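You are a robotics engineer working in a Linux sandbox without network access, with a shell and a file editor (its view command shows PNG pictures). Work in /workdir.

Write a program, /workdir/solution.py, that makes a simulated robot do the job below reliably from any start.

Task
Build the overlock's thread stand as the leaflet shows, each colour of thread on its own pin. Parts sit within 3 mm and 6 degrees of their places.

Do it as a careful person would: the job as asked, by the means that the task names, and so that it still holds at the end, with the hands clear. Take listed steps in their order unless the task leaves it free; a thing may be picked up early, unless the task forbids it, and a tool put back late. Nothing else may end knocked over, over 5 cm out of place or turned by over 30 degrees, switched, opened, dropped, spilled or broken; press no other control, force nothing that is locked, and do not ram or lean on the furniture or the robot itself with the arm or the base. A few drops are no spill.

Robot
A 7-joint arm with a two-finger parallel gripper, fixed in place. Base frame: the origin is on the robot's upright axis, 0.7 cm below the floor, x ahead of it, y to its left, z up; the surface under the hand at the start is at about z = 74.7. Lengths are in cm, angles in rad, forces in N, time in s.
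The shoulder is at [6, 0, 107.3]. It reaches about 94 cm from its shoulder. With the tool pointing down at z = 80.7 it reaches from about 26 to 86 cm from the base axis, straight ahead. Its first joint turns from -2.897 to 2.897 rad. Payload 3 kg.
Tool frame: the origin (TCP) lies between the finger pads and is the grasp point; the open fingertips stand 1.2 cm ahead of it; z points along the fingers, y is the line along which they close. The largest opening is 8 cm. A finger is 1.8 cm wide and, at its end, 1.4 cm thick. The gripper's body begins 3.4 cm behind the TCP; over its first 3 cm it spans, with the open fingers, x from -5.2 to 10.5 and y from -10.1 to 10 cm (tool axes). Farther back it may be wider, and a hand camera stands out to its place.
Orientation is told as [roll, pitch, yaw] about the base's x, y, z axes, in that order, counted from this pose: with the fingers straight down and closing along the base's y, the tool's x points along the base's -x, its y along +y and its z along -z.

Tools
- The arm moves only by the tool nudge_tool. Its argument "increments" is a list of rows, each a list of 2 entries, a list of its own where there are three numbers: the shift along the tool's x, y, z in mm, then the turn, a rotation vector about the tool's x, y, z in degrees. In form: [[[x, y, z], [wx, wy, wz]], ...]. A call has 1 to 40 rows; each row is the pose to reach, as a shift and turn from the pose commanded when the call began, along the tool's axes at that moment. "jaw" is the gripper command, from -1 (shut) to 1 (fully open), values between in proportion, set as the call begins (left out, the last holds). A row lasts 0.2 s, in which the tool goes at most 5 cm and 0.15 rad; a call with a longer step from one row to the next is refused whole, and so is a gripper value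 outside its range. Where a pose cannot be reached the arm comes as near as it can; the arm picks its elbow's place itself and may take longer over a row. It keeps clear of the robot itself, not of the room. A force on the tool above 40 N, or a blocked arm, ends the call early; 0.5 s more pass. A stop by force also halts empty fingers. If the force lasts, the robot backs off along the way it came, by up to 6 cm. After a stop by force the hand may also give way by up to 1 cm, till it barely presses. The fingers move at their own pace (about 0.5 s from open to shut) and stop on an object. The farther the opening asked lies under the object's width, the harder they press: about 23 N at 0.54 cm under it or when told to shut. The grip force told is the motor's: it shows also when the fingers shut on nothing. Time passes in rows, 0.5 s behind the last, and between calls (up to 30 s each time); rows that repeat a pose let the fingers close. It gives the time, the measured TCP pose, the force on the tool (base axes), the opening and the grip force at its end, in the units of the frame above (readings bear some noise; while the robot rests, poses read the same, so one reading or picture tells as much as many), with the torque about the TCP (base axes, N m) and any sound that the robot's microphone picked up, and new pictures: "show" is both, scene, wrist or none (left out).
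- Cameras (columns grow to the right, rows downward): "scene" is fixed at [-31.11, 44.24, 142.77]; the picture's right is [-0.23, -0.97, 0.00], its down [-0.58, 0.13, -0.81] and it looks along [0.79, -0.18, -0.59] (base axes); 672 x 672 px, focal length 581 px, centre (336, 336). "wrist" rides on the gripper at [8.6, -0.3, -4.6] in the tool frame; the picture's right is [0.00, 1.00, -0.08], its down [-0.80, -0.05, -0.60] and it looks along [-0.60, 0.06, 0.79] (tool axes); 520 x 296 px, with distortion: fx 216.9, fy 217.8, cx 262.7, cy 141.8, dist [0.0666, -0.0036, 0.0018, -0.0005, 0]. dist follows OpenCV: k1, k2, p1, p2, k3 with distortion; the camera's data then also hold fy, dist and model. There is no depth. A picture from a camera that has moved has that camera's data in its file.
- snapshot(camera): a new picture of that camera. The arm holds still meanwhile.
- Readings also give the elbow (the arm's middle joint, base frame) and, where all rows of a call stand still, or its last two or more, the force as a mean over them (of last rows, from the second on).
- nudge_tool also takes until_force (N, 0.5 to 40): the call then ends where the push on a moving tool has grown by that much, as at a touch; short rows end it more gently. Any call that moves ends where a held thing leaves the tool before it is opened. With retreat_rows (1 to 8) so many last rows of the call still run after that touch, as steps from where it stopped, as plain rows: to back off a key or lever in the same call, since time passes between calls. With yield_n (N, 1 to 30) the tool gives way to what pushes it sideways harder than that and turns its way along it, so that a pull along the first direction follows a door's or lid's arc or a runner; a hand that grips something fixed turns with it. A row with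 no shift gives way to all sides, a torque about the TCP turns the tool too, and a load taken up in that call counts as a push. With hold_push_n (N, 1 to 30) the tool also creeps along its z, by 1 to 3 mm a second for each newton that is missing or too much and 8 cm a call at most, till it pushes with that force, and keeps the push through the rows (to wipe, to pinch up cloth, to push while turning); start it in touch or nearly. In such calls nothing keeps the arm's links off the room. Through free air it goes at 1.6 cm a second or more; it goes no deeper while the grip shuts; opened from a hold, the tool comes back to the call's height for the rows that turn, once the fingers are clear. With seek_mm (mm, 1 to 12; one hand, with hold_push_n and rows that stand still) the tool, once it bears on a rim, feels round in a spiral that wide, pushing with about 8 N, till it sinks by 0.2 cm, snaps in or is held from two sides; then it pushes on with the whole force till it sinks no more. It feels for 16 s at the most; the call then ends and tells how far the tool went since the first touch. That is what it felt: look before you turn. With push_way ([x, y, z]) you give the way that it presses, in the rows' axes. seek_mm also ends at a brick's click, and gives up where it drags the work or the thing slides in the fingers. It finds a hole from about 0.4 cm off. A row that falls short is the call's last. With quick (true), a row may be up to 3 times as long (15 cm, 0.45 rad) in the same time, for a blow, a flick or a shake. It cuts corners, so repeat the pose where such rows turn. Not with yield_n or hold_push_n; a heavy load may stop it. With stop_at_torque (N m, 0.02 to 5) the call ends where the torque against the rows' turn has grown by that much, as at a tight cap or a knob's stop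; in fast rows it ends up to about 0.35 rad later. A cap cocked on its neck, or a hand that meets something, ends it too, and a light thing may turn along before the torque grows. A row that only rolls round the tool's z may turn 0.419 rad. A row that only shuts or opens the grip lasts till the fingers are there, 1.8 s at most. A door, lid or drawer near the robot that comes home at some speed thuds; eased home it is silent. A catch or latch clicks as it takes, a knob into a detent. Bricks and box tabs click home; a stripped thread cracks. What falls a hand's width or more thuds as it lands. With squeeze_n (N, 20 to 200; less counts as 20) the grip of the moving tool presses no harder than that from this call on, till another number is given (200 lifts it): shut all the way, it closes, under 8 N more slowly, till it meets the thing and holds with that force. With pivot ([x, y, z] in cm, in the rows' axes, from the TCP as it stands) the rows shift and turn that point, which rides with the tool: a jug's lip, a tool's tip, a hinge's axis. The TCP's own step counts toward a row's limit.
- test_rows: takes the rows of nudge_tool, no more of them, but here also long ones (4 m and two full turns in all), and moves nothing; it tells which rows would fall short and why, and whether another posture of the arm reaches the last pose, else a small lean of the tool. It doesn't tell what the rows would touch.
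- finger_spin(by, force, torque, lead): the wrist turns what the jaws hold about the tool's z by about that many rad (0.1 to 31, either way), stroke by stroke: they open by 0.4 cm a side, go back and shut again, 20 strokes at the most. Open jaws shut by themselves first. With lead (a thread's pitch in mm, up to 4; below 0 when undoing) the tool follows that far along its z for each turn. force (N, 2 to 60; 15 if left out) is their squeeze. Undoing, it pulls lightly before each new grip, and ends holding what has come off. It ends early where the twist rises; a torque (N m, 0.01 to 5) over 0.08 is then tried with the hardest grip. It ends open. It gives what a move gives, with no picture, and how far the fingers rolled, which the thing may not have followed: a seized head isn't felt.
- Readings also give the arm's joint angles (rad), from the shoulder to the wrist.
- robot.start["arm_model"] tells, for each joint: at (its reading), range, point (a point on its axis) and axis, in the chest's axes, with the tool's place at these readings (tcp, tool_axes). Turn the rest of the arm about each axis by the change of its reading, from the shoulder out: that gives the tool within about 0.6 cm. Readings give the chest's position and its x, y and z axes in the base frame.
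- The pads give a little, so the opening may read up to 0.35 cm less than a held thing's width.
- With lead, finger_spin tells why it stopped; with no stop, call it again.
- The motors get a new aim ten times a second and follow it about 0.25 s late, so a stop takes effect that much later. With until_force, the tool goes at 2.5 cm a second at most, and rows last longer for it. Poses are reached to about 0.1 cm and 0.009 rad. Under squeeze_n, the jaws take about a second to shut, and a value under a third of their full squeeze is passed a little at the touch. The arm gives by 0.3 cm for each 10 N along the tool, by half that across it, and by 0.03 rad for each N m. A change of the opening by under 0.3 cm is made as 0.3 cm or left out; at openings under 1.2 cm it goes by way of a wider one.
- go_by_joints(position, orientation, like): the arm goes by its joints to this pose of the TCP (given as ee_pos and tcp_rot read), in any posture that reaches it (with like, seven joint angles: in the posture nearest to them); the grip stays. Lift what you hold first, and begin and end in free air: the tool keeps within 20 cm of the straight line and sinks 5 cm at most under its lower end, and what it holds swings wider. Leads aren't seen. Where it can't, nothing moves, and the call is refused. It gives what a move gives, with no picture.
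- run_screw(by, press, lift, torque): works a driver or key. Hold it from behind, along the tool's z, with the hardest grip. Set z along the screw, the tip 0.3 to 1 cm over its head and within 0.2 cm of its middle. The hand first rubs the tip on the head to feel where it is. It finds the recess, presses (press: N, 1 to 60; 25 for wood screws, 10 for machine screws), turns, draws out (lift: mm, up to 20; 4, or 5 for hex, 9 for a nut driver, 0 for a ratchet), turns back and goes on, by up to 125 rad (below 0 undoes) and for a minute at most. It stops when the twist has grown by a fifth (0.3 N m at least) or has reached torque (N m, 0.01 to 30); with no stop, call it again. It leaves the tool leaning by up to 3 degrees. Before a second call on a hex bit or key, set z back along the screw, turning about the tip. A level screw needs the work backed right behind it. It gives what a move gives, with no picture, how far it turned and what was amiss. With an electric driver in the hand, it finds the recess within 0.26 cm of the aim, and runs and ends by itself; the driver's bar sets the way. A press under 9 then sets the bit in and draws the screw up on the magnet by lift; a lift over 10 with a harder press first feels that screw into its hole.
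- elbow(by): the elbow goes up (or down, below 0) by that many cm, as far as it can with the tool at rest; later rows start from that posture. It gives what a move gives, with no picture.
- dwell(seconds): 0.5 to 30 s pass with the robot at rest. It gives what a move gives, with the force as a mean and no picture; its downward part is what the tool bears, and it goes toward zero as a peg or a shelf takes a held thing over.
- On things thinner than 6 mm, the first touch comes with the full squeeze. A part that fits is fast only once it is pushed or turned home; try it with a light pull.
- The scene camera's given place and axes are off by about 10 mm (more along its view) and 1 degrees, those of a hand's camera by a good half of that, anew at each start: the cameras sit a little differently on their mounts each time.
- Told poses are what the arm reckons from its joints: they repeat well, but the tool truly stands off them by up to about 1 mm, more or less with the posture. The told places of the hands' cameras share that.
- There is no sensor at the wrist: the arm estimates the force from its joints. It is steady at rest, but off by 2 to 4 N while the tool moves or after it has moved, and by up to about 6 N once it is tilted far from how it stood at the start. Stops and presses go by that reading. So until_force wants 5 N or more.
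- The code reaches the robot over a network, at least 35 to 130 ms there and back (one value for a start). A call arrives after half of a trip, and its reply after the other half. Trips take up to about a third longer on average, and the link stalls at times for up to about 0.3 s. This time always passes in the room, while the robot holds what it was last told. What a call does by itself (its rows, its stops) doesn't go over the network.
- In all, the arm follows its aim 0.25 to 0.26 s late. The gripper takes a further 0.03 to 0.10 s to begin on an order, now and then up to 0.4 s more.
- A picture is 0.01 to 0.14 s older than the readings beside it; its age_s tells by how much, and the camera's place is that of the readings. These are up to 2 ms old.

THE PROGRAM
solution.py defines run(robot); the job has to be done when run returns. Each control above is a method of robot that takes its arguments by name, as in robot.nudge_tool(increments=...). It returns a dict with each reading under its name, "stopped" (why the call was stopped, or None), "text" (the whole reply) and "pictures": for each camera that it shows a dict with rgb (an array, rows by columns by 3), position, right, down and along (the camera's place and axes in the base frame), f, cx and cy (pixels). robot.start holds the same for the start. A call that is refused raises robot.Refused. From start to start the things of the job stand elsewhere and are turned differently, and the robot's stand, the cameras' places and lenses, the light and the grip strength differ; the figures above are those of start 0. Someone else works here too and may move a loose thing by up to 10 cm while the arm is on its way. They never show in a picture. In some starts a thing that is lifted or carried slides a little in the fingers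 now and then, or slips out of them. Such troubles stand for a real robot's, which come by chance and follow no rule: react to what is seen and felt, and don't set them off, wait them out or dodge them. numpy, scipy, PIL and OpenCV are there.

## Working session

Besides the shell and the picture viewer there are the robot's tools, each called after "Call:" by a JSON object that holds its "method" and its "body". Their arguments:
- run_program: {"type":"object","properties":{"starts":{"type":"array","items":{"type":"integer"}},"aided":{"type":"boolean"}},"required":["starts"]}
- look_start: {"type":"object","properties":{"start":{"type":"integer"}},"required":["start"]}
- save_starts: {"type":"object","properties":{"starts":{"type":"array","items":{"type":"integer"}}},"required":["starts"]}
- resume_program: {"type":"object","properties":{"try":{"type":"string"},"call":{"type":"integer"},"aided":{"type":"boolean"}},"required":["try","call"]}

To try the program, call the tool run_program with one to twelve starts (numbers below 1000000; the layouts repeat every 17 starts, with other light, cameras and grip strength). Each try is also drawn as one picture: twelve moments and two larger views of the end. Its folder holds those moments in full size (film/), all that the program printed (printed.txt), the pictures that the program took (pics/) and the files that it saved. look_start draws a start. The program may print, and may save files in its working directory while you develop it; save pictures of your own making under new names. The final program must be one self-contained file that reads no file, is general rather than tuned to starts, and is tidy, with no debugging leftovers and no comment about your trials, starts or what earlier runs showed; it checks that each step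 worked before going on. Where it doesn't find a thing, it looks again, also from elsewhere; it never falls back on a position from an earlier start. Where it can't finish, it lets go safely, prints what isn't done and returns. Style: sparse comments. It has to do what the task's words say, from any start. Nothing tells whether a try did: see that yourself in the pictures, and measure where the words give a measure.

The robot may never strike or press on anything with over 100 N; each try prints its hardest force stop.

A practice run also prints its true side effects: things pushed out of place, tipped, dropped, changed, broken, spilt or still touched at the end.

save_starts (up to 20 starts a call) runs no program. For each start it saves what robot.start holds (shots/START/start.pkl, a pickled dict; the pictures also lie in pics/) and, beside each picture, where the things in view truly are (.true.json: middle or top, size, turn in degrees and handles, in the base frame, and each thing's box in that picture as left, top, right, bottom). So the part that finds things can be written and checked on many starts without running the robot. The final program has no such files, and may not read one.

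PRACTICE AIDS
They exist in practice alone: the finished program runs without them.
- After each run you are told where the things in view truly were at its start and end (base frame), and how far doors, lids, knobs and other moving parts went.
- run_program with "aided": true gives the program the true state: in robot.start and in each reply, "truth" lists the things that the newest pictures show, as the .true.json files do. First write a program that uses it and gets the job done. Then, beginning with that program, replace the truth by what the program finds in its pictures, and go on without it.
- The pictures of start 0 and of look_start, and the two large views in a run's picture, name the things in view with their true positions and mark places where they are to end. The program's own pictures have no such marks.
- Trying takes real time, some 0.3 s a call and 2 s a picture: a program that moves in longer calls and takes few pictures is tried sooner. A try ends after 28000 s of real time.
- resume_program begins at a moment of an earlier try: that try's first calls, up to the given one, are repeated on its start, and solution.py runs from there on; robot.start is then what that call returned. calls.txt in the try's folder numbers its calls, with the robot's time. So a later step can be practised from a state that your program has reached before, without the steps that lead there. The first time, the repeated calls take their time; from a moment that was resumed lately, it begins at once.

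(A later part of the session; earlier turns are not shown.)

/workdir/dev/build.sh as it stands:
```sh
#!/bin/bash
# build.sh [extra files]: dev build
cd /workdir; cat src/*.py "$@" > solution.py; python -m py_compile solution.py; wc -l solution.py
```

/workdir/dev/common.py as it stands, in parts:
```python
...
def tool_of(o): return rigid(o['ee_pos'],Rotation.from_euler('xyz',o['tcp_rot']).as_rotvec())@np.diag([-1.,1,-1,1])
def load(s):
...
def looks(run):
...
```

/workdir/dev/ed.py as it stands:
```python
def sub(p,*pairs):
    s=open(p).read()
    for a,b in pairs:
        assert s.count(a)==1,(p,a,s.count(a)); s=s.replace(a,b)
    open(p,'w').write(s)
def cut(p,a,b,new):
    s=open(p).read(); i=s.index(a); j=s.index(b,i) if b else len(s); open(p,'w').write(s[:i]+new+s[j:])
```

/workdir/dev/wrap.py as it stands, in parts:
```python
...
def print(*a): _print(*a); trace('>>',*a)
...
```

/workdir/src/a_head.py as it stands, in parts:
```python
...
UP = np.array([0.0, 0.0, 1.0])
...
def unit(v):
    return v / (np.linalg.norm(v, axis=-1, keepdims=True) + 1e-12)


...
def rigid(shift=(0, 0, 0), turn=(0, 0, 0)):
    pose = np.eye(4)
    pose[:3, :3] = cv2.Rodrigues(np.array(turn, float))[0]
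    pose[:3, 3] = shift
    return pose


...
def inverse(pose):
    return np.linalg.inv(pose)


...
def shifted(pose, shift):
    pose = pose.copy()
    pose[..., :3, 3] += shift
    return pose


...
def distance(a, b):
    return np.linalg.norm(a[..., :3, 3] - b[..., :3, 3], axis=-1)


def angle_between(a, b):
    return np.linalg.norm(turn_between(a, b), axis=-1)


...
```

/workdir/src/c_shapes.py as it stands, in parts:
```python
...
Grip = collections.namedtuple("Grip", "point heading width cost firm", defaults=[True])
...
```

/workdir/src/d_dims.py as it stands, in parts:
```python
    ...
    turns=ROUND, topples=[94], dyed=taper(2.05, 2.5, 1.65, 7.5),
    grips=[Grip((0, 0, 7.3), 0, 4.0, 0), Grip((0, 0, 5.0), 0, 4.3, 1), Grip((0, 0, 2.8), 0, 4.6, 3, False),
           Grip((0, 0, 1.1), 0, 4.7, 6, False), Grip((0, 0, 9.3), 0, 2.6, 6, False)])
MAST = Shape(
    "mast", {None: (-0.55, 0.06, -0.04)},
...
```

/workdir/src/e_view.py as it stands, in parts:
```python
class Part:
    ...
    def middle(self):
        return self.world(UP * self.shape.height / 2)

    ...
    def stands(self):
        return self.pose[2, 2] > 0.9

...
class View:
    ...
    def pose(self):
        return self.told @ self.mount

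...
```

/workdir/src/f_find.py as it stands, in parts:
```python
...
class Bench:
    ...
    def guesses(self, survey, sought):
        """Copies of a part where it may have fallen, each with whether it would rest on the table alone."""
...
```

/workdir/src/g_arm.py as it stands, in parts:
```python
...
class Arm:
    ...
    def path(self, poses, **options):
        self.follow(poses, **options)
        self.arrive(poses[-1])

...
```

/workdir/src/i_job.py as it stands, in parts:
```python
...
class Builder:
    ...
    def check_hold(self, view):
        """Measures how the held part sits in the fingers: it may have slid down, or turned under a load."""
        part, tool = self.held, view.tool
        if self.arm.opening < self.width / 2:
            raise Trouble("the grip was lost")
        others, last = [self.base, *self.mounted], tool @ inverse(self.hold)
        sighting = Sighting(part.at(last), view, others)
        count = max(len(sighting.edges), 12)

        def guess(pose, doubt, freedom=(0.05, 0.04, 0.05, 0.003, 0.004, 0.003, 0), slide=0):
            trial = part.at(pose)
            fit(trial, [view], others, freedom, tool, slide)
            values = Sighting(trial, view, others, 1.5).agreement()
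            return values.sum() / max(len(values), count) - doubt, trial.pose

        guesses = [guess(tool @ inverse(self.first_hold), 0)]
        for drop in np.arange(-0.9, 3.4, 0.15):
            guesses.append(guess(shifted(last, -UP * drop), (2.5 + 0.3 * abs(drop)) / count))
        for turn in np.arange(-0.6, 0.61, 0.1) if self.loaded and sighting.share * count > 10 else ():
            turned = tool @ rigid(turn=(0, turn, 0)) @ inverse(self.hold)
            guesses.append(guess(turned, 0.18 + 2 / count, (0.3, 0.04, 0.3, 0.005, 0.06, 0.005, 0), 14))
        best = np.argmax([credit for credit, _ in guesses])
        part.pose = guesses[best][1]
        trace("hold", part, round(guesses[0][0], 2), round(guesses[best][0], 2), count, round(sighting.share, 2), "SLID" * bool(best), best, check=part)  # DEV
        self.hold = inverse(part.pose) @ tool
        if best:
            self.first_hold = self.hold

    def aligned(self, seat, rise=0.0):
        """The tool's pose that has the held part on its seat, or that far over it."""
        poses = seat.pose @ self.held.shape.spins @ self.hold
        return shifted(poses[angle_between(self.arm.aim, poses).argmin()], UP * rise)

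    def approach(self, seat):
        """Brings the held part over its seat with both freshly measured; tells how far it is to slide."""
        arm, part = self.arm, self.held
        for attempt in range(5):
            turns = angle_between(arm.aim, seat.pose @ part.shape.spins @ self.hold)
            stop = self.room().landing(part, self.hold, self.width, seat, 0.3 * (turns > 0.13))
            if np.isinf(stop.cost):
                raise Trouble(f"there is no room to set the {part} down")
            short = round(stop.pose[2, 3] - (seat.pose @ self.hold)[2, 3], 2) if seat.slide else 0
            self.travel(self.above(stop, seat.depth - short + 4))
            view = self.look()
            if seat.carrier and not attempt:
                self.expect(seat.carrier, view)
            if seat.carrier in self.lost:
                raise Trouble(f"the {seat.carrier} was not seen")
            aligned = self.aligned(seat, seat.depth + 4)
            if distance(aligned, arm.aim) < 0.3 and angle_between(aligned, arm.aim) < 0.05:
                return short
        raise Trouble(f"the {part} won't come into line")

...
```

```bash
cd /workdir; for r in runs/025_*; do echo $r; grep -vE "seen" $r/log.txt | cut -c1-140; done
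```

```text
runs/025_start58
63 grip yellow cone -0.04 5.3 tilt -52
65 STOP stopped in row 5: the held thing left the tool; the commanded pose is now the measured one
65 SOUND heard: thud
65 >> TROUBLE the arm was held up
66 >> The yellow cone has slipped out.
68 >> The yellow cone has to be found again.
68 >> LAY False
74 found yellow cone [39.78 32.6  79.83] 0.94 6 | err [-0.02  0.   -0.07] tilt 0.0/0
74 >> FAIL IndexError('list index out of range')
81 grip blue cone -0.01 5.8 tilt -52
86 hold blue cone 0.79 0.79 39 0.93  0 | err [ 0.01 -0.12 -0.09] tilt 94.0/94
89 hold blue cone 0.78 0.78 38 0.9  0 | err [ 0.02 -0.15 -0.05] tilt 94.1/94
89 down blue cone 0.03 [ 0.04 -0.03  0.02] 0.004 [-1.3  0.2 -0.3]
93 >> LAY True
101 grip blue cone 0.71 11.6 tilt 8
103 >> TROUBLE the grip on the blue cone failed
103 >> The blue cone has to be found again.
103 >> END Grip(point=(0, 0, 9.3), heading=0, width=2.6, cost=6, firm=False) -0.06975647374412532 False
110 found blue cone [69.93  6.25 77.18] 0.87 12 | err [ 0.03 -0.05 -0.02] tilt 94.0/94
118 found blue cone [69.95  6.23 77.12] 0.79 8 | err [ 0.05 -0.07 -0.08] tilt 94.0/94
127 grip red cone -0.04 5.1 tilt -45
132 hold red cone 0.83 0.83 37 0.88  0 | err [-0.07  0.09 -0.06] tilt 94.1/94
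135 hold red cone 0.87 0.87 36 0.88  0 | err [-0.07  0.01 -0.03] tilt 94.0/94
135 down red cone 0.3 [-0.04  0.03 -0.03] 0.003 [-1.9 -0.4 -1.4]
139 >> LAY True
147 grip red cone -0.03 11.9 tilt 8
153 hold red cone 0.36 0.36 18 0.31  0 | err [ 0.09 -0.01 -0.02] tilt 93.8/94
156 hold red cone 0.36 0.36 20 0.34  0 | err [ 0.12  0.01 -0.13] tilt 93.8/94
156 down red cone 0.0 [ 0.05 -0.06 -0.03] 0.005 [-0.9 -0.6 -0.8]
160 >> END Grip(point=(0, 0, 1.1), heading=0, width=4.7, cost=6, firm=False) -0.06975647374412532 True
169 grip white cone -0.04 7.1 tilt 86
174 hold white cone 0.51 0.51 47 0.49  0 | err [ 0.05 -0.11 -0.09] tilt 94.0/94
177 hold white cone 0.57 0.57 46 0.48  0 | err [ 0.07 -0.07 -0.07] tilt 94.1/94
177 down white cone -0.02 [-0.01 -0.05  0.05] 0.004 [-2.1 -0.3  2.4]
181 >> LAY True
187 grip white cone 0.68 17.0 tilt -8
189 >> TROUBLE the grip on the white cone failed
189 >> The white cone has to be found again.
189 >> END Grip(point=(0, 0, 9.3), heading=0, width=2.6, cost=6, firm=False) 1.0 False
196 found white cone [65.55 30.48 77.12] 0.8 11 | err [ 0.05 -0.02 -0.08] tilt 94.0/94
204 found white cone [65.53 30.47 77.18] 0.76 11 | err [ 0.03 -0.03 -0.02] tilt 94.0/94
204 >> The thread stand is built.
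205 real 435 cpu 64
runs/025_start59
65 grip white cone -0.05 4.6 tilt 68
70 hold white cone 0.59 0.59 50 0.85  0 | err [-0.02 -0.03  0.06] tilt 94.3/94
73 hold white cone 0.61 0.61 50 0.85  0 | err [-0.05 -0.03  0.11] tilt 94.3/94
73 down white cone 0.31 [-0.01  0.01 -0.08] 0.006 [-1.1  0.7  1.5]
77 >> LAY True
77 >> FAIL IndexError('list index out of range')
94 grip blue cone 0.73 14.7 tilt 86
96 >> TROUBLE the grip on the blue cone failed
96 >> The blue cone has to be found again.
96 >> LAY False
104 found blue cone [65.57 29.16 79.08] 0.85 6 | err [ 0.07 -0.04  0.08] tilt 0.0/0
110 grip blue cone 1.09 15.9 tilt 68
112 >> TROUBLE the grip on the blue cone failed
112 >> The blue cone has to be found again.
112 >> END Grip(point=(0, 0, 9.3), heading=0, width=2.6, cost=6, firm=False) -0.06975647374412533 False
119 found blue cone [65.54 29.04 79.08] 0.85 7 | err [ 0.04 -0.06  0.08] tilt 0.0/0
126 grip red cone -0.01 7.1 tilt -45
131 hold red cone 0.75 0.75 39 0.91  0 | err [-0.   -0.05  0.13] tilt 94.2/94
134 hold red cone 0.76 0.76 39 0.91  0 | err [-0.05 -0.01  0.08] tilt 94.2/94
134 down red cone 0.83 [-0.11  0.02 -0.03] 0.005 [-0.8 -0.6  1. ]
138 >> LAY True
146 grip red cone -0.03 13.6 tilt 11
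152 hold red cone 0.67 0.67 43 0.88  0 | err [ 0.07 -0.14  0.05] tilt 94.2/94
155 hold red cone 0.67 0.67 45 0.92  0 | err [ 0.03 -0.07  0.04] tilt 94.0/94
155 down red cone 0.0 [-0.03 -0.03 -0.02] 0.002 [1.  0.3 1.9]
159 >> END Grip(point=(0, 0, 1.1), heading=0, width=4.7, cost=6, firm=False) -0.06975647374412533 True
168 grip yellow cone -0.05 5.5 tilt -52
174 hold yellow cone 0.5 0.54 37 0.86 SLID 9 | err [ 0.79 -0.17 -0.26] tilt 94.1/94
176 hold yellow cone 0.71 0.71 34 0.81  0 | err [ 0.76 -0.19 -0.28] tilt 94.1/94
178 hold yellow cone 0.71 0.71 34 0.81  0 | err [ 0.76 -0.2  -0.29] tilt 94.1/94
180 hold yellow cone 0.69 0.69 34 0.81  0 | err [ 0.76 -0.19 -0.28] tilt 94.1/94
181 hold yellow cone 0.7 0.7 34 0.81  0 | err [ 0.76 -0.2  -0.29] tilt 94.1/94
181 >> TROUBLE the yellow cone won't come into line
182 >> FAIL Trouble("the yellow cone won't come into line")
188 hold yellow cone 0.67 0.67 34 0.81  0 | err [-0.21  0.07  0.87] tilt 0.1/0
191 hold yellow cone 0.69 0.69 33 0.79  0 | err [-0.22  0.04  0.84] tilt 0.2/0
191 down yellow cone 0 [ 0.03 -0.01  0.77] 0.003 [ 0.1  0.7 -0.1]
194 >> The thread stand is built.
195 real 397 cpu 43
```

```bash
cd /workdir; cat dev/holdtest2.py; cat > /tmp/e.py <<'EOF'
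import sys; sys.path.insert(0,'dev')
from ed import *
sub('src/d_dims.py',
('''    grips=[Grip((0, 0, 7.3), 0, 4.0, 0), Grip((0, 0, 5.0), 0, 4.3, 1), Grip((0, 0, 2.8), 0, 4.6, 3, False),
           Grip((0, 0, 1.1), 0, 4.7, 6, False), Grip((0, 0, 9.3), 0, 2.6, 6, False)])
''','''    grips=[Grip((0, 0, 7.3), 0, 4.0, 0), Grip((0, 0, 5.0), 0, 4.3, 1),
           Grip((0, 0, 2.8), 0, 4.6, 3, False), Grip((0, 0, 1.1), 0, 4.7, 6, False)])
'''))
sub('src/i_job.py',
('''    def aligned(self, seat, rise=0.0):
        """The tool's pose that has the held part on its seat, or that far over it."""
        poses = seat.pose @ self.held.shape.spins @ self.hold
        return shifted(poses[angle_between(self.arm.aim, poses).argmin()], UP * rise)
''','''    def seated(self, seat, tool):
        """Of the tool's poses that have the held part on its seat, the one that is turned most like this."""
        poses = seat.pose @ self.held.shape.spins @ self.hold
        return poses[angle_between(tool, poses).argmin()]

    def aligned(self, seat, rise=0.0):
        return shifted(self.seated(seat, self.arm.aim), UP * rise)
'''),
("round(stop.pose[2, 3] - (seat.pose @ self.hold)[2, 3], 2) if seat.slide else 0","round(distance(stop.pose, self.seated(seat, stop.pose)), 2)"),
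('''        for drop in np.arange(-0.9, 3.4, 0.15):
            guesses.append(guess(shifted(last, -UP * drop), (2.5 + 0.3 * abs(drop)) / count))
''','''        was_up = last[:3, :3] @ part.pose[2, :3]
        ups = [UP] if was_up[2] > 0.8 else [UP, unit(UP + was_up), was_up]
        for up, drop in itertools.product(ups, np.arange(-0.9, 3.4, 0.15)):
            guesses.append(guess(shifted(last, -up * drop), (2.5 + 0.3 * abs(drop)) / count))
'''))
EOF
python /tmp/e.py
```

```text
from eps import *
class A: pass
E=collections.defaultdict(list); info=[None]
def tr(*a,**k): info[0]=a[2:]
common.trace=tr
for f in sorted(glob.glob('/workdir/holds/*.pkl')):
    for e in pickle.load(open(f,'rb')):
        if e['name'] not in sys.argv[1].split(',') and sys.argv[1]!='all': continue
        B=Builder.__new__(Builder); B.arm=A(); s=e['looks'][0][1]
        hold=inverse(e['pose'])@e['tool']; hold=hold@rigid((0,(inverse(hold)@s['hold'])[1,3],0)); B.hold=B.first_hold=hold; B.width=s['width']
        for n,(i,s,o) in enumerate(e['looks']):
            if 'truth' not in o: continue
            P=[Part(SHAPES[a],p.copy(),sc,c) for a,p,sc,c,m,l in s['parts']]; p=B.held=P[s['held']]; B.base=[q for q in P if q.shape is BASE][0]; B.mounted=[q for q,x in zip(P,s['parts']) if x[4]]
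            B.loaded=n>1 or p.shape is GUIDE or e['pose'][2,2]<.9; B.arm.opening=o['gripper_width']
            try: B.check_hold(View(o['pictures']['wrist'],s['mount'].copy(),tool_of(o),o['gripper_width']))
            except Trouble: break
            m=p.world((p.shape.cloud.max(0)+p.shape.cloud.min(0))/2); c=[t for t in o['truth'] if t['name']==NAMES[e['name']] and np.linalg.norm(t['centre']-m)<4]
            if not c: continue
            t=c[0]; err=m-t['centre']; dt=np.degrees(np.arccos(min(1,p.pose[2,2])))-t['tilt']; E[e['name']].append([*err,dt,info[0][0],info[0][2]])
            if np.abs(err).max()>.3 or abs(dt)>2 or info[0][-1]>29 or info[0][3]<.25: print(e['run'],i,p,*info[0],err.round(2),round(dt,1))
for k,v in E.items(): v=np.array(v); print(k,len(v),v.mean(0).round(2),v.std(0).round(2),v.min(0)[-2:])
```

```bash
cd /workdir/dev; cat > /tmp/t.py <<'EOF'
import sys; sys.path.insert(0,'/workdir/dev')
from eps import *
class A: pass
common.trace=lambda *a,**k: print(*a,end=' ')
for run in ('025_start59','025_start58'):
  st,L=pickle.load(open(f'/workdir/runs/{run}/log.pkl','rb')); K=list(looks(run))
  for a,k in zip(K,K[1:]):
    if a.held or not k.held: continue
    g=max(i for i in range(a.i,k.i) if L[i][1].get('jaw')==-1); tool=tool_of(L[g][2])
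    p=k.held; p.pose=[q for q in a.parts if q.colour==p.colour][0].pose
    B=Builder.__new__(Builder); B.arm=A(); hold=inverse(p.pose)@tool; B.hold=B.first_hold=hold@rigid((0,(inverse(hold)@k.s['hold'])[1,3],0)); B.width=k.s['width']; B.held=p; B.base=k.base; B.mounted=[]; B.loaded=not p.stands(); B.arm.opening=4; k.view.load=None
    B.check_hold(k.view); m=p.middle(); print(k.i,[m-t['centre'] for t in k.o['truth'] if np.linalg.norm(m-t['centre'])<3])
EOF
python /tmp/t.py; timeout 400 python holdtest2.py all | tail -22 | cut -c1-150
```

```text
hold white cone 0.57 0.57 51 0.85  0 70 [array([-0.011, -0.026,  0.057])]
hold red cone 0.74 0.74 38 0.88  0 131 [array([-0.008, -0.05 ,  0.12 ])]
hold red cone 0.68 0.68 44 0.9  0 152 [array([ 0.056, -0.108,  0.039])]
hold yellow cone 0.51 0.62 36 0.84 SLID 70 174 [array([0.022, 0.031, 0.066])]
hold blue cone 0.8 0.8 38 0.9  0 86 [array([ 0.012, -0.124, -0.09 ])]
hold red cone 0.86 0.86 36 0.88  0 132 [array([-0.065,  0.076, -0.029])]
hold red cone 0.32 0.32 20 0.34  0 153 [array([ 0.092, -0.049, -0.013])]
hold white cone 0.56 0.56 44 0.46  0 174 [array([ 0.034, -0.133, -0.073])]
```

```bash
cd /workdir; df -h . | tail -1; du -sh runs; bash dev/build.sh dev/wrap.py
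```

```text
/dev/vda        252G   11G   71G  14% /
7.1G	runs
2065 solution.py
```

Call:
{"method": "run_program", "body": {"starts": [129,138,139,140,141,142,143,144,145,146,147,148], "aided": true}}

```text
start 129: the program ran to its end; ended at 801 s after 411 calls; force stops 0; side effects: none; picture: runs/026_start129/film.png
truly, at the start (base frame, cm): thread stand base middle [74.4, 23.8, 78.0], turned -67.0 degrees; cone dish middle [49.0, 38.5, 74.1], turned 131.0 degrees; cone adapter middle [40.7, 30.4, 75.7], turned 89.0 degrees; overlock cone middle [79.1, -9.7, 78.6], turned 100.0 degrees; cone dish middle [33.6, 44.8, 74.1], turned -34.0 degrees; cone adapter middle [78.2, 3.3, 75.7], turned -144.0 degrees; overlock cone middle [92.4, 19.6, 78.6], turned -99.0 degrees; cone dish middle [56.3, 46.7, 74.1], turned -40.0 degrees; cone adapter middle [55.4, 0.5, 75.7], turned -68.0 degrees; overlock cone middle [51.7, 14.5, 78.6], turned 34.0 degrees; cone dish middle [45.4, 23.8, 74.1], turned 116.0 degrees; cone adapter middle [89.4, -9.9, 75.7], turned -12.0 degrees; overlock cone middle [70.5, -13.0, 78.6], turned -130.0 degrees; square mast middle [90.4, 3.3, 85.6], turned 47.0 degrees; thread guide arm middle [62.8, 17.6, 74.6], turned -47.0 degrees
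truly, at the end (base frame, cm): thread stand base middle [74.4, 23.8, 78.0], turned -67.0 degrees; cone dish middle [74.2, 19.2, 75.6], turned 124.0 degrees; overlock cone middle [67.7, 34.4, 80.5], turned 93.0 degrees; cone dish middle [70.9, 26.8, 75.6], turned -40.0 degrees; overlock cone middle [70.9, 26.8, 80.5], turned 120.0 degrees; cone dish middle [77.5, 11.7, 75.6], turned -46.0 degrees; overlock cone middle [74.2, 19.3, 80.5], turned 88.0 degrees; cone dish middle [67.7, 34.4, 75.6], turned 109.0 degrees; overlock cone middle [77.5, 11.7, 80.5], turned -167.0 degrees; square mast middle [77.9, 25.4, 86.3], turned 113.0 degrees; thread guide arm middle [74.9, 24.1, 96.1], turned -67.0 degrees
The leaflet shows: yellow, red, blue, white
The thread stand is built.

start 138: the program ran to its end; ended at 784 s after 416 calls; force stops 0; side effects: none; picture: runs/026_start138/film.png
truly, at the start (base frame, cm): thread stand base middle [79.0, -7.0, 78.0], turned -86.0 degrees; cone dish middle [53.4, -26.8, 74.4], turned 180.0 degrees; cone adapter middle [77.5, 12.3, 75.9], turned -168.0 degrees; overlock cone middle [79.1, -44.8, 78.6], turned 144.0 degrees; cone dish middle [77.0, 19.1, 74.4], turned 76.0 degrees; cone adapter middle [49.2, -36.8, 75.9], turned 113.0 degrees; overlock cone middle [57.0, -50.7, 78.6], turned -109.0 degrees; cone dish middle [57.1, 20.7, 74.4], turned -88.0 degrees; cone adapter middle [56.9, -6.9, 75.9], turned -61.0 degrees; overlock cone middle [58.2, -36.5, 78.6], turned -81.0 degrees; cone dish middle [54.9, 9.1, 74.4], turned 161.0 degrees; cone adapter middle [85.6, -27.7, 75.9], turned 159.0 degrees; overlock cone middle [45.1, -42.3, 78.6], turned -141.0 degrees; square mast middle [65.0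, -31.3, 85.1], turned 107.0 degrees; thread guide arm middle [64.0, -7.0, 74.9], turned -104.0 degrees; mast block middle [65.0, -31.3, 75.3], turned -73.0 degrees
truly, at the end (base frame, cm): thread stand base middle [79.0, -7.0, 78.0], turned -86.0 degrees; cone dish middle [76.9, -3.3, 75.8], turned -175.0 degrees; overlock cone middle [76.4, 4.3, 80.3], turned 89.0 degrees; cone dish middle [78.0, -18.6, 75.8], turned 35.0 degrees; overlock cone middle [76.9, -3.2, 80.3], turned -105.0 degrees; cone dish middle [77.4, -10.9, 75.8], turned -83.0 degrees; overlock cone middle [77.5, -10.9, 80.3], turned -77.0 degrees; cone dish middle [76.3, 4.3, 75.8], turned 165.0 degrees; overlock cone middle [78.0, -18.6, 80.3], turned -77.0 degrees; square mast middle [82.5, -6.7, 85.7], turned 94.0 degrees; thread guide arm middle [79.5, -6.9, 94.8], turned -86.0 degrees
The leaflet shows: yellow, red, blue, white
The thread stand is built.

start 139: the program ran to its end; ended at 803 s after 418 calls; force stops 0; side effects: none; picture: runs/026_start139/film.png
truly, at the start (base frame, cm): thread stand base middle [54.4, 35.8, 77.4], turned -53.0 degrees; cone dish middle [20.4, 30.8, 73.7], turned 143.0 degrees; cone adapter middle [45.4, 8.9, 75.2], turned -119.0 degrees; overlock cone middle [68.5, 0.0, 77.9], turned 104.0 degrees; cone dish middle [34.6, 20.8, 73.7], turned 115.0 degrees; cone adapter middle [27.0, 43.3, 75.2], turned -40.0 degrees; overlock cone middle [55.3, -3.0, 77.9], turned 56.0 degrees; cone dish middle [37.4, 51.2, 73.7], turned 76.0 degrees; cone adapter middle [34.2, 35.5, 75.2], turned 178.0 degrees; overlock cone middle [74.5, -12.6, 77.9], turned -120.0 degrees; cone dish middle [11.6, 42.3, 73.7], turned -42.0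 degrees; cone adapter middle [60.9, 2.3, 75.2], turned -29.0 degrees; overlock cone middle [41.8, 15.2, 77.9], turned 105.0 degrees; square mast middle [74.1, 17.6, 84.4], turned 43.0 degrees; thread guide arm middle [49.8, 20.4, 74.2], turned -44.0 degrees
truly, at the end (base frame, cm): thread stand base middle [54.4, 35.9, 77.4], turned -53.0 degrees; cone dish middle [46.0, 43.9, 75.1], turned 151.0 degrees; overlock cone middle [45.9, 44.0, 79.7], turned -114.0 degrees; cone dish middle [59.9, 25.6, 75.1], turned 122.0 degrees; overlock cone middle [50.6, 37.8, 79.7], turned -12.0 degrees; cone dish middle [55.2, 31.7, 75.1], turned 84.0 degrees; overlock cone middle [55.3, 31.7, 79.7], turned 113.0 degrees; cone dish middle [50.6, 37.8, 75.1], turned -95.0 degrees; overlock cone middle [60.0, 25.7, 79.7], turned -171.0 degrees; square mast middle [57.2, 38.0, 85.0], turned 37.0 degrees; thread guide arm middle [54.8, 36.2, 94.1], turned -53.0 degrees
The leaflet shows: yellow, blue, red, white
The red cone has slipped out.
The red cone has to be found again.
The thread stand is built.

start 140: the program ran to its end; ended at 820 s after 438 calls; force stops 0; side effects: none; picture: runs/026_start140/film.png
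truly, at the start (base frame, cm): thread stand base middle [45.9, 65.7, 77.5], turned -52.0 degrees; cone dish middle [23.4, 49.3, 73.9], turned 18.0 degrees; cone adapter middle [21.8, 60.7, 75.3], turned 173.0 degrees; overlock cone middle [64.3, 20.4, 78.0], turned -130.0 degrees; cone dish middle [13.6, 51.9, 73.9], turned 14.0 degrees; cone adapter middle [23.8, 66.0, 75.3], turned 45.0 degrees; overlock cone middle [56.1, 42.9, 78.0], turned 47.0 degrees; cone dish middle [5.0, 66.8, 73.9], turned 61.0 degrees; cone adapter middle [36.2, 44.2, 75.3], turned 14.0 degrees; overlock cone middle [59.8, 31.3, 78.0], turned -76.0 degrees; cone dish middle [25.8, 79.2, 73.9], turned 76.0 degrees; cone adapter middle [71.3, 47.2, 75.3], turned -142.0 degrees; overlock cone middle [49.3, 30.5, 78.0], turned 70.0 degrees; square mast middle [68.1, 56.7, 84.6], turned -14.0 degrees; thread guide arm middle [38.7, 52.2, 74.4], turned -28.0 degrees
truly, at the end (base frame, cm): thread stand base middle [45.9, 65.7, 77.5], turned -52.0 degrees; cone dish middle [37.4, 73.6, 75.2], turned -50.0 degrees; overlock cone middle [37.4, 73.7, 79.8], turned -138.0 degrees; cone dish middle [42.1, 67.6, 75.2], turned 112.0 degrees; overlock cone middle [42.1, 67.6, 79.8], turned 9.0 degrees; cone dish middle [46.8, 61.5, 75.2], turned 52.0 degrees; overlock cone middle [46.8, 61.5, 79.8], turned -82.0 degrees; cone dish middle [51.5, 55.5, 75.2], turned 24.0 degrees; overlock cone middle [51.6, 55.3, 79.8], turned -37.0 degrees; square mast middle [48.7, 67.8, 85.2], turned -52.0 degrees; thread guide arm middle [46.4, 66.0, 94.3], turned -52.0 degrees
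The leaflet shows: yellow, red, blue, white
The white cone has to be found again.
The thread stand is built.

start 141: the program ran to its end; ended at 801 s after 425 calls; force stops 0; side effects: none; picture: runs/026_start141/film.png
truly, at the start (base frame, cm): thread stand base middle [70.3, 29.4, 78.0], turned -65.0 degrees; cone dish middle [51.2, 40.6, 74.2], turned 66.0 degrees; cone adapter middle [41.1, 52.8, 75.7], turned 165.0 degrees; overlock cone middle [86.3, -16.3, 78.6], turned -124.0 degrees; cone dish middle [34.9, 40.3, 74.2], turned -36.0 degrees; cone adapter middle [32.1, 51.3, 75.7], turned 90.0 degrees; overlock cone middle [43.3, 18.3, 78.6], turned -30.0 degrees; cone dish middle [40.2, 25.7, 74.2], turned 6.0 degrees; cone adapter middle [70.8, -0.1, 75.7], turned -26.0 degrees; overlock cone middle [90.4, 7.8, 78.6], turned 59.0 degrees; cone dish middle [54.9, 55.5, 74.2], turned -50.0 degrees; cone adapter middle [50.3, 32.4, 75.7], turned 17.0 degrees; overlock cone middle [58.5, -0.1, 78.6], turned 113.0 degrees; square mast middle [80.1, 5.3, 85.6], turned 142.0 degrees; thread guide arm middle [61.6, 17.0, 74.7], turned -38.0 degrees
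truly, at the end (base frame, cm): thread stand base middle [70.3, 29.4, 78.0], turned -65.0 degrees; cone dish middle [70.2, 24.9, 75.6], turned 61.0 degrees; overlock cone middle [63.4, 39.6, 80.5], turned 142.0 degrees; cone dish middle [63.3, 39.6, 75.6], turned -42.0 degrees; overlock cone middle [66.7, 32.2, 80.5], turned -125.0 degrees; cone dish middle [73.7, 17.5, 75.6], turned 2.0 degrees; overlock cone middle [70.3, 24.9, 80.5], turned -170.0 degrees; cone dish middle [66.8, 32.2, 75.6], turned -55.0 degrees; overlock cone middle [73.7, 17.5, 80.5], turned 34.0 degrees; square mast middle [73.7, 31.0, 86.2], turned 115.0 degrees; thread guide arm middle [70.8, 29.6, 95.9], turned -65.0 degrees; leaflet middle [74.8, 59.2, 87.5], turned -54.0 degrees
The leaflet shows: yellow, blue, red, white
The thread stand is built.

start 142: the program ran to its end; ended at 768 s after 405 calls; force stops 0; side effects: none; picture: runs/026_start142/film.png
truly, at the start (base frame, cm): thread stand base middle [51.8, 43.5, 78.9], turned -43.0 degrees; cone dish middle [20.7, 66.9, 75.2], turned -149.0 degrees; cone adapter middle [34.6, 17.5, 76.7], turned 26.0 degrees; overlock cone middle [25.6, 33.6, 79.5], turned -136.0 degrees; cone dish middle [5.8, 52.5, 75.2], turned -9.0 degrees; cone adapter middle [33.8, 46.0, 76.7], turned -4.0 degrees; overlock cone middle [44.7, 24.2, 79.5], turned -90.0 degrees; cone dish middle [28.3, 55.0, 75.2], turned 52.0 degrees; cone adapter middle [66.9, 4.6, 76.7], turned -140.0 degrees; overlock cone middle [58.3, 9.7, 79.5], turned -16.0 degrees; cone dish middle [40.5, 71.9, 75.2], turned 127.0 degrees; cone adapter middle [55.1, -1.5, 76.7], turned 63.0 degrees; overlock cone middle [73.7, 31.9, 79.5], turned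 97.0 degrees; square mast middle [68.3, 21.8, 86.2], turned 65.0 degrees; thread guide arm middle [45.0, 34.0, 75.7], turned -31.0 degrees
truly, at the end (base frame, cm): thread stand base middle [51.8, 43.5, 78.9], turned -43.0 degrees; cone dish middle [53.4, 39.4, 76.6], turned 138.0 degrees; overlock cone middle [42.0, 50.3, 81.3], turned -134.0 degrees; cone dish middle [41.9, 50.3, 76.6], turned -7.0 degrees; overlock cone middle [47.7, 45.0, 81.3], turned -44.0 degrees; cone dish middle [47.7, 44.9, 76.6], turned 53.0 degrees; overlock cone middle [53.4, 39.5, 81.3], turned 15.0 degrees; cone dish middle [59.2, 34.0, 76.6], turned -156.0 degrees; overlock cone middle [59.2, 34.1, 81.3], turned 8.0 degrees; square mast middle [54.3, 46.2, 86.8], turned -43.0 degrees; thread guide arm middle [52.2, 44.0, 96.2], turned -43.0 degrees
The leaflet shows: yellow, red, blue, white
The thread stand is built.

start 143: the program ran to its end; ended at 820 s after 438 calls; force stops 0; side effects: none; picture: runs/026_start143/film.png
truly, at the start (base frame, cm): thread stand base middle [41.6, 61.3, 79.3], turned -44.0 degrees; cone dish middle [19.9, 74.4, 75.4], turned -170.0 degrees; cone adapter middle [21.8, 46.6, 77.0], turned -76.0 degrees; overlock cone middle [39.8, 32.6, 79.9], turned -152.0 degrees; cone dish middle [6.1, 71.3, 75.4], turned 63.0 degrees; cone adapter middle [20.3, 37.7, 77.0], turned 177.0 degrees; overlock cone middle [54.9, 27.3, 79.9], turned -59.0 degrees; cone dish middle [2.1, 53.0, 75.4], turned -29.0 degrees; cone adapter middle [56.3, 18.2, 77.0], turned 65.0 degrees; overlock cone middle [33.1, 40.8, 79.9], turned 72.0 degrees; cone dish middle [13.5, 43.1, 75.4], turned 91.0 degrees; cone adapter middle [51.5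, 37.5, 77.0], turned 101.0 degrees; overlock cone middle [73.0, 40.7, 79.9], turned -21.0 degrees; square mast middle [63.8, 48.4, 86.9], turned 124.0 degrees; thread guide arm middle [34.2, 50.8, 76.0], turned -41.0 degrees; mast block middle [63.8, 48.4, 76.4], turned -47.0 degrees
truly, at the end (base frame, cm): thread stand base middle [41.6, 61.3, 79.3], turned -44.0 degrees; cone dish middle [49.1, 51.3, 76.9], turned -49.0 degrees; overlock cone middle [31.4, 68.5, 81.8], turned -151.0 degrees; cone dish middle [43.2, 57.1, 76.9], turned 67.0 degrees; overlock cone middle [37.2, 62.9, 81.8], turned 1.0 degrees; cone dish middle [37.3, 62.7, 76.9], turned 2.0 degrees; overlock cone middle [43.2, 57.1, 81.8], turned 148.0 degrees; cone dish middle [31.4, 68.5, 76.9], turned 97.0 degrees; overlock cone middle [49.1, 51.3, 81.8], turned 70.0 degrees; square mast middle [44.3, 64.0, 87.5], turned 136.0 degrees; thread guide arm middle [42.1, 61.7, 97.2], turned -44.0 degrees; leaflet middle [38.4, 88.4, 87.4], turned -33.0 degrees
The leaflet shows: yellow, red, blue, white
The guide arm has slipped out.
The guide arm has to be found again.
The thread stand is built.

start 144: the program ran to its end; ended at 1041 s after 578 calls; force stops 0; side effects: none; picture: runs/026_start144/film.png
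truly, at the start (base frame, cm): thread stand base middle [55.8, 59.4, 78.4], turned -35.0 degrees; cone dish middle [5.3, 56.6, 74.6], turned 24.0 degrees; cone adapter middle [25.0, 73.9, 76.1], turned -92.0 degrees; overlock cone middle [78.7, 21.0, 79.0], turned 74.0 degrees; cone dish middle [33.3, 39.1, 74.6], turned -115.0 degrees; cone adapter middle [20.5, 44.2, 76.1], turned 77.0 degrees; overlock cone middle [72.3, 37.5, 79.0], turned 61.0 degrees; cone dish middle [34.3, 82.0, 74.6], turned 57.0 degrees; cone adapter middle [47.8, 29.2, 76.1], turned 17.0 degrees; overlock cone middle [65.5, 29.2, 79.0], turned 84.0 degrees; cone dish middle [16.6, 73.4, 74.6], turned 177.0 degrees; cone adapter middle [32.3, 67.0, 76.1], turned 18.0 degrees; overlock cone middle [61.2, 19.9, 79.0], turned -160.0 degrees; square mast middle [82.5, 49.7, 85.9], turned 108.0 degrees; thread guide arm middle [47.2, 46.0, 75.1], turned -42.0 degrees
truly, at the end (base frame, cm): thread stand base middle [55.8, 59.4, 78.4], turned -35.0 degrees; cone dish middle [51.4, 60.1, 76.0], turned 18.0 degrees; overlock cone middle [44.8, 64.9, 80.9], turned 68.0 degrees; cone dish middle [44.8, 64.8, 76.0], turned -120.0 degrees; overlock cone middle [51.4, 60.2, 80.9], turned 68.0 degrees; cone dish middle [64.7, 50.8, 76.0], turned -54.0 degrees; overlock cone middle [58.0, 55.3, 80.9], turned 84.0 degrees; cone dish middle [58.1, 55.4, 76.0], turned 173.0 degrees; overlock cone middle [64.9, 50.8, 80.9], turned 105.0 degrees; square mast middle [58.0, 62.5, 86.6], turned 145.0 degrees; thread guide arm middle [56.2, 59.9, 96.2], turned -35.0 degrees
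The leaflet shows: yellow, red, blue, white
The dish has to be found again.
Trying again, as the arm was held up.
The adapter has slipped out.
The adapter has to be found again.
The adapter has slipped out.
The adapter has to be found again.
The blue cone has slipped out.
The blue cone has to be found again.
The thread stand is built.

start 145: the program ran to its end; ended at 735 s after 392 calls; force stops 0; side effects: none; picture: runs/026_start145/film.png
truly, at the start (base frame, cm): thread stand base middle [71.6, 24.7, 78.7], turned -43.0 degrees; cone dish middle [45.3, 51.3, 74.7], turned -78.0 degrees; cone adapter middle [47.4, 10.9, 76.4], turned -79.0 degrees; overlock cone middle [48.2, 4.2, 79.3], turned 58.0 degrees; cone dish middle [49.9, 43.5, 74.7], turned 117.0 degrees; cone adapter middle [74.0, 0.3, 76.4], turned 26.0 degrees; overlock cone middle [77.2, -27.2, 79.3], turned 80.0 degrees; cone dish middle [43.5, 37.9, 74.7], turned -97.0 degrees; cone adapter middle [65.7, -7.9, 76.4], turned -141.0 degrees; overlock cone middle [70.0, -12.4, 79.3], turned 160.0 degrees; cone dish middle [38.5, 19.6, 74.7], turned -62.0 degrees; cone adapter middle [72.4, -17.9, 76.4], turned 92.0 degrees; overlock cone middle [92.6, -8.0, 79.3], turned 143.0 degrees; square mast middle [86.5, 4.7, 86.4], turned -21.0 degrees; thread guide arm middle [58.9, 16.2, 75.3], turned -66.0 degrees
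truly, at the end (base frame, cm): thread stand base middle [71.6, 24.7, 78.7], turned -43.0 degrees; cone dish middle [79.5, 14.8, 76.2], turned -165.0 degrees; cone adapter middle [67.1, 26.1, 78.3], turned -2.0 degrees; overlock cone middle [61.0, 31.8, 81.2], turned 60.0 degrees; cone dish middle [73.3, 20.4, 76.2], turned 120.0 degrees; overlock cone middle [67.2, 26.1, 81.2], turned 127.0 degrees; cone dish middle [67.2, 26.1, 76.2], turned -95.0 degrees; overlock cone middle [73.3, 20.5, 81.2], turned 162.0 degrees; cone dish middle [61.0, 31.8, 76.2], turned -60.0 degrees; overlock cone middle [79.5, 14.8, 81.2], turned 130.0 degrees; square mast middle [74.2, 27.6, 87.1], turned -43.0 degrees; thread guide arm middle [72.0, 25.2, 97.0], turned -43.0 degrees; leaflet middle [79.0, 52.9, 86.9], turned -56.0 degrees
The leaflet shows: yellow, blue, red, white
The thread stand is built.

start 146: the program ran to its end; ended at 797 s after 419 calls; force stops 0; side effects: none; picture: runs/026_start146/film.png
truly, at the start (base frame, cm): thread stand base middle [74.4, 23.8, 78.0], turned -66.0 degrees; cone dish middle [49.0, 38.6, 74.1], turned 131.0 degrees; cone adapter middle [40.7, 30.4, 75.7], turned 89.0 degrees; overlock cone middle [79.1, -9.7, 78.6], turned 100.0 degrees; cone dish middle [33.5, 44.8, 74.1], turned -34.0 degrees; cone adapter middle [78.2, 3.3, 75.7], turned -144.0 degrees; overlock cone middle [92.4, 19.6, 78.6], turned -99.0 degrees; cone dish middle [56.3, 46.7, 74.1], turned -40.0 degrees; cone adapter middle [55.4, 0.5, 75.7], turned -68.0 degrees; overlock cone middle [51.7, 14.5, 78.6], turned 34.0 degrees; cone dish middle [45.4, 23.9, 74.1], turned 116.0 degrees; cone adapter middle [89.4, -9.9, 75.7],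 turned -12.0 degrees; overlock cone middle [70.5, -12.9, 78.6], turned -130.0 degrees; square mast middle [90.4, 3.3, 85.6], turned 47.0 degrees; thread guide arm middle [62.7, 17.6, 74.6], turned -47.0 degrees
truly, at the end (base frame, cm): thread stand base middle [74.4, 23.8, 78.0], turned -66.0 degrees; cone dish middle [74.2, 19.3, 75.6], turned -115.0 degrees; overlock cone middle [67.7, 34.4, 80.5], turned -162.0 degrees; cone dish middle [70.9, 26.9, 75.6], turned -40.0 degrees; overlock cone middle [70.9, 26.9, 80.5], turned 135.0 degrees; cone dish middle [77.5, 11.8, 75.6], turned -47.0 degrees; overlock cone middle [74.2, 19.3, 80.5], turned 28.0 degrees; cone dish middle [67.6, 34.4, 75.6], turned 109.0 degrees; overlock cone middle [77.6, 11.7, 80.5], turned -167.0 degrees; square mast middle [77.9, 25.4, 86.3], turned 114.0 degrees; thread guide arm middle [74.9, 24.1, 96.1], turned -66.0 degrees
The leaflet shows: yellow, red, blue, white
The thread stand is built.

start 147: the program ran to its end; ended at 771 s after 411 calls; force stops 0; side effects: none; picture: runs/026_start147/film.png
truly, at the start (base frame, cm): thread stand base middle [42.1, 52.3, 77.4], turned -21.0 degrees; cone dish middle [16.3, 50.8, 73.6], turned -20.0 degrees; cone adapter middle [9.5, 67.6, 75.1], turned -154.0 degrees; overlock cone middle [60.5, 8.3, 78.0], turned 156.0 degrees; cone dish middle [5.9, 56.5, 73.6], turned -99.0 degrees; cone adapter middle [20.4, 30.4, 75.1], turned 54.0 degrees; overlock cone middle [40.5, 16.9, 78.0], turned -89.0 degrees; cone dish middle [18.2, 71.5, 73.6], turned 139.0 degrees; cone adapter middle [25.8, 35.3, 75.1], turned -9.0 degrees; overlock cone middle [67.8, 42.4, 78.0], turned 145.0 degrees; cone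 dish middle [14.2, 40.0, 73.6], turned 12.0 degrees; cone adapter middle [34.8, 26.5, 75.1], turned -156.0 degrees; overlock cone middle [50.7, 21.0, 78.0], turned -115.0 degrees; square mast middle [60.1, 35.8, 84.8], turned 124.0 degrees; thread guide arm middle [36.3, 38.2, 74.1], turned -38.0 degrees; mast block middle [60.1, 35.8, 74.5], turned -47.0 degrees
truly, at the end (base frame, cm): thread stand base middle [42.1, 52.3, 77.4], turned -21.0 degrees; cone dish middle [37.7, 51.9, 75.0], turned -26.0 degrees; overlock cone middle [30.1, 54.7, 79.8], turned -14.0 degrees; cone dish middle [45.2, 49.1, 75.0], turned -106.0 degrees; overlock cone middle [37.7, 52.0, 79.8], turned -95.0 degrees; cone dish middle [52.7, 46.3, 75.0], turned 28.0 degrees; overlock cone middle [45.2, 49.1, 79.8], turned 109.0 degrees; cone dish middle [30.2, 54.8, 75.0], turned 126.0 degrees; overlock cone middle [52.8, 46.2, 79.8], turned -121.0 degrees; square mast middle [43.4, 55.8, 85.4], turned 69.0 degrees; thread guide arm middle [42.3, 52.9, 94.9], turned -21.0 degrees
The leaflet shows: yellow, red, blue, white
The dish has to be found again.
The thread stand is built.

start 148: the program ran to its end; ended at 731 s after 399 calls; force stops 0; side effects: none; picture: runs/026_start148/film.png
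truly, at the start (base frame, cm): thread stand base middle [13.9, 76.4, 77.3], turned 148.0 degrees; cone dish middle [3.6, 58.4, 73.9], turned -43.0 degrees; cone adapter middle [22.7, 39.0, 75.3], turned -16.0 degrees; overlock cone middle [39.5, 62.9, 77.9], turned 86.0 degrees; cone dish middle [-6.0, 80.3, 73.9], turned 50.0 degrees; cone adapter middle [6.8, 68.0, 75.3], turned 49.0 degrees; overlock cone middle [61.4, 52.1, 77.9], turned 22.0 degrees; cone dish middle [-7.4, 58.1, 73.9], turned 91.0 degrees; cone adapter middle [14.0, 43.7, 75.3], turned 159.0 degrees; overlock cone middle [38.3, 55.0, 77.9], turned 28.0 degrees; cone dish middle [-2.8, 71.5, 73.9], turned -153.0 degrees; cone adapter middle [21.7, 47.8, 75.3], turned 14.0 degrees; overlock cone middle [63.8, 33.9, 77.9], turned -115.0 degrees; square mast middle [49.5, 49.9, 84.0], turned 55.0 degrees; thread guide arm middle [23.2, 57.8, 74.4], turned -40.0 degrees
truly, at the end (base frame, cm): thread stand base middle [13.9, 76.4, 77.3], turned 148.0 degrees; cone dish middle [24.0, 72.1, 75.2], turned -46.0 degrees; overlock cone middle [24.0, 72.1, 79.5], turned -96.0 degrees; cone dish middle [5.7, 83.7, 75.2], turned 108.0 degrees; overlock cone middle [17.8, 76.1, 79.5], turned -41.0 degrees; cone dish middle [17.9, 76.0, 75.2], turned 89.0 degrees; overlock cone middle [11.7, 79.8, 79.5], turned -139.0 degrees; cone dish middle [11.8, 79.9, 75.2], turned -155.0 degrees; overlock cone middle [5.7, 83.7, 79.5], turned -58.0 degrees; square mast middle [12.1, 73.5, 84.6], turned 58.0 degrees; thread guide arm middle [13.6, 75.9, 93.1], turned 148.0 degrees
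The leaflet shows: yellow, red, blue, white
The thread stand is built.
```

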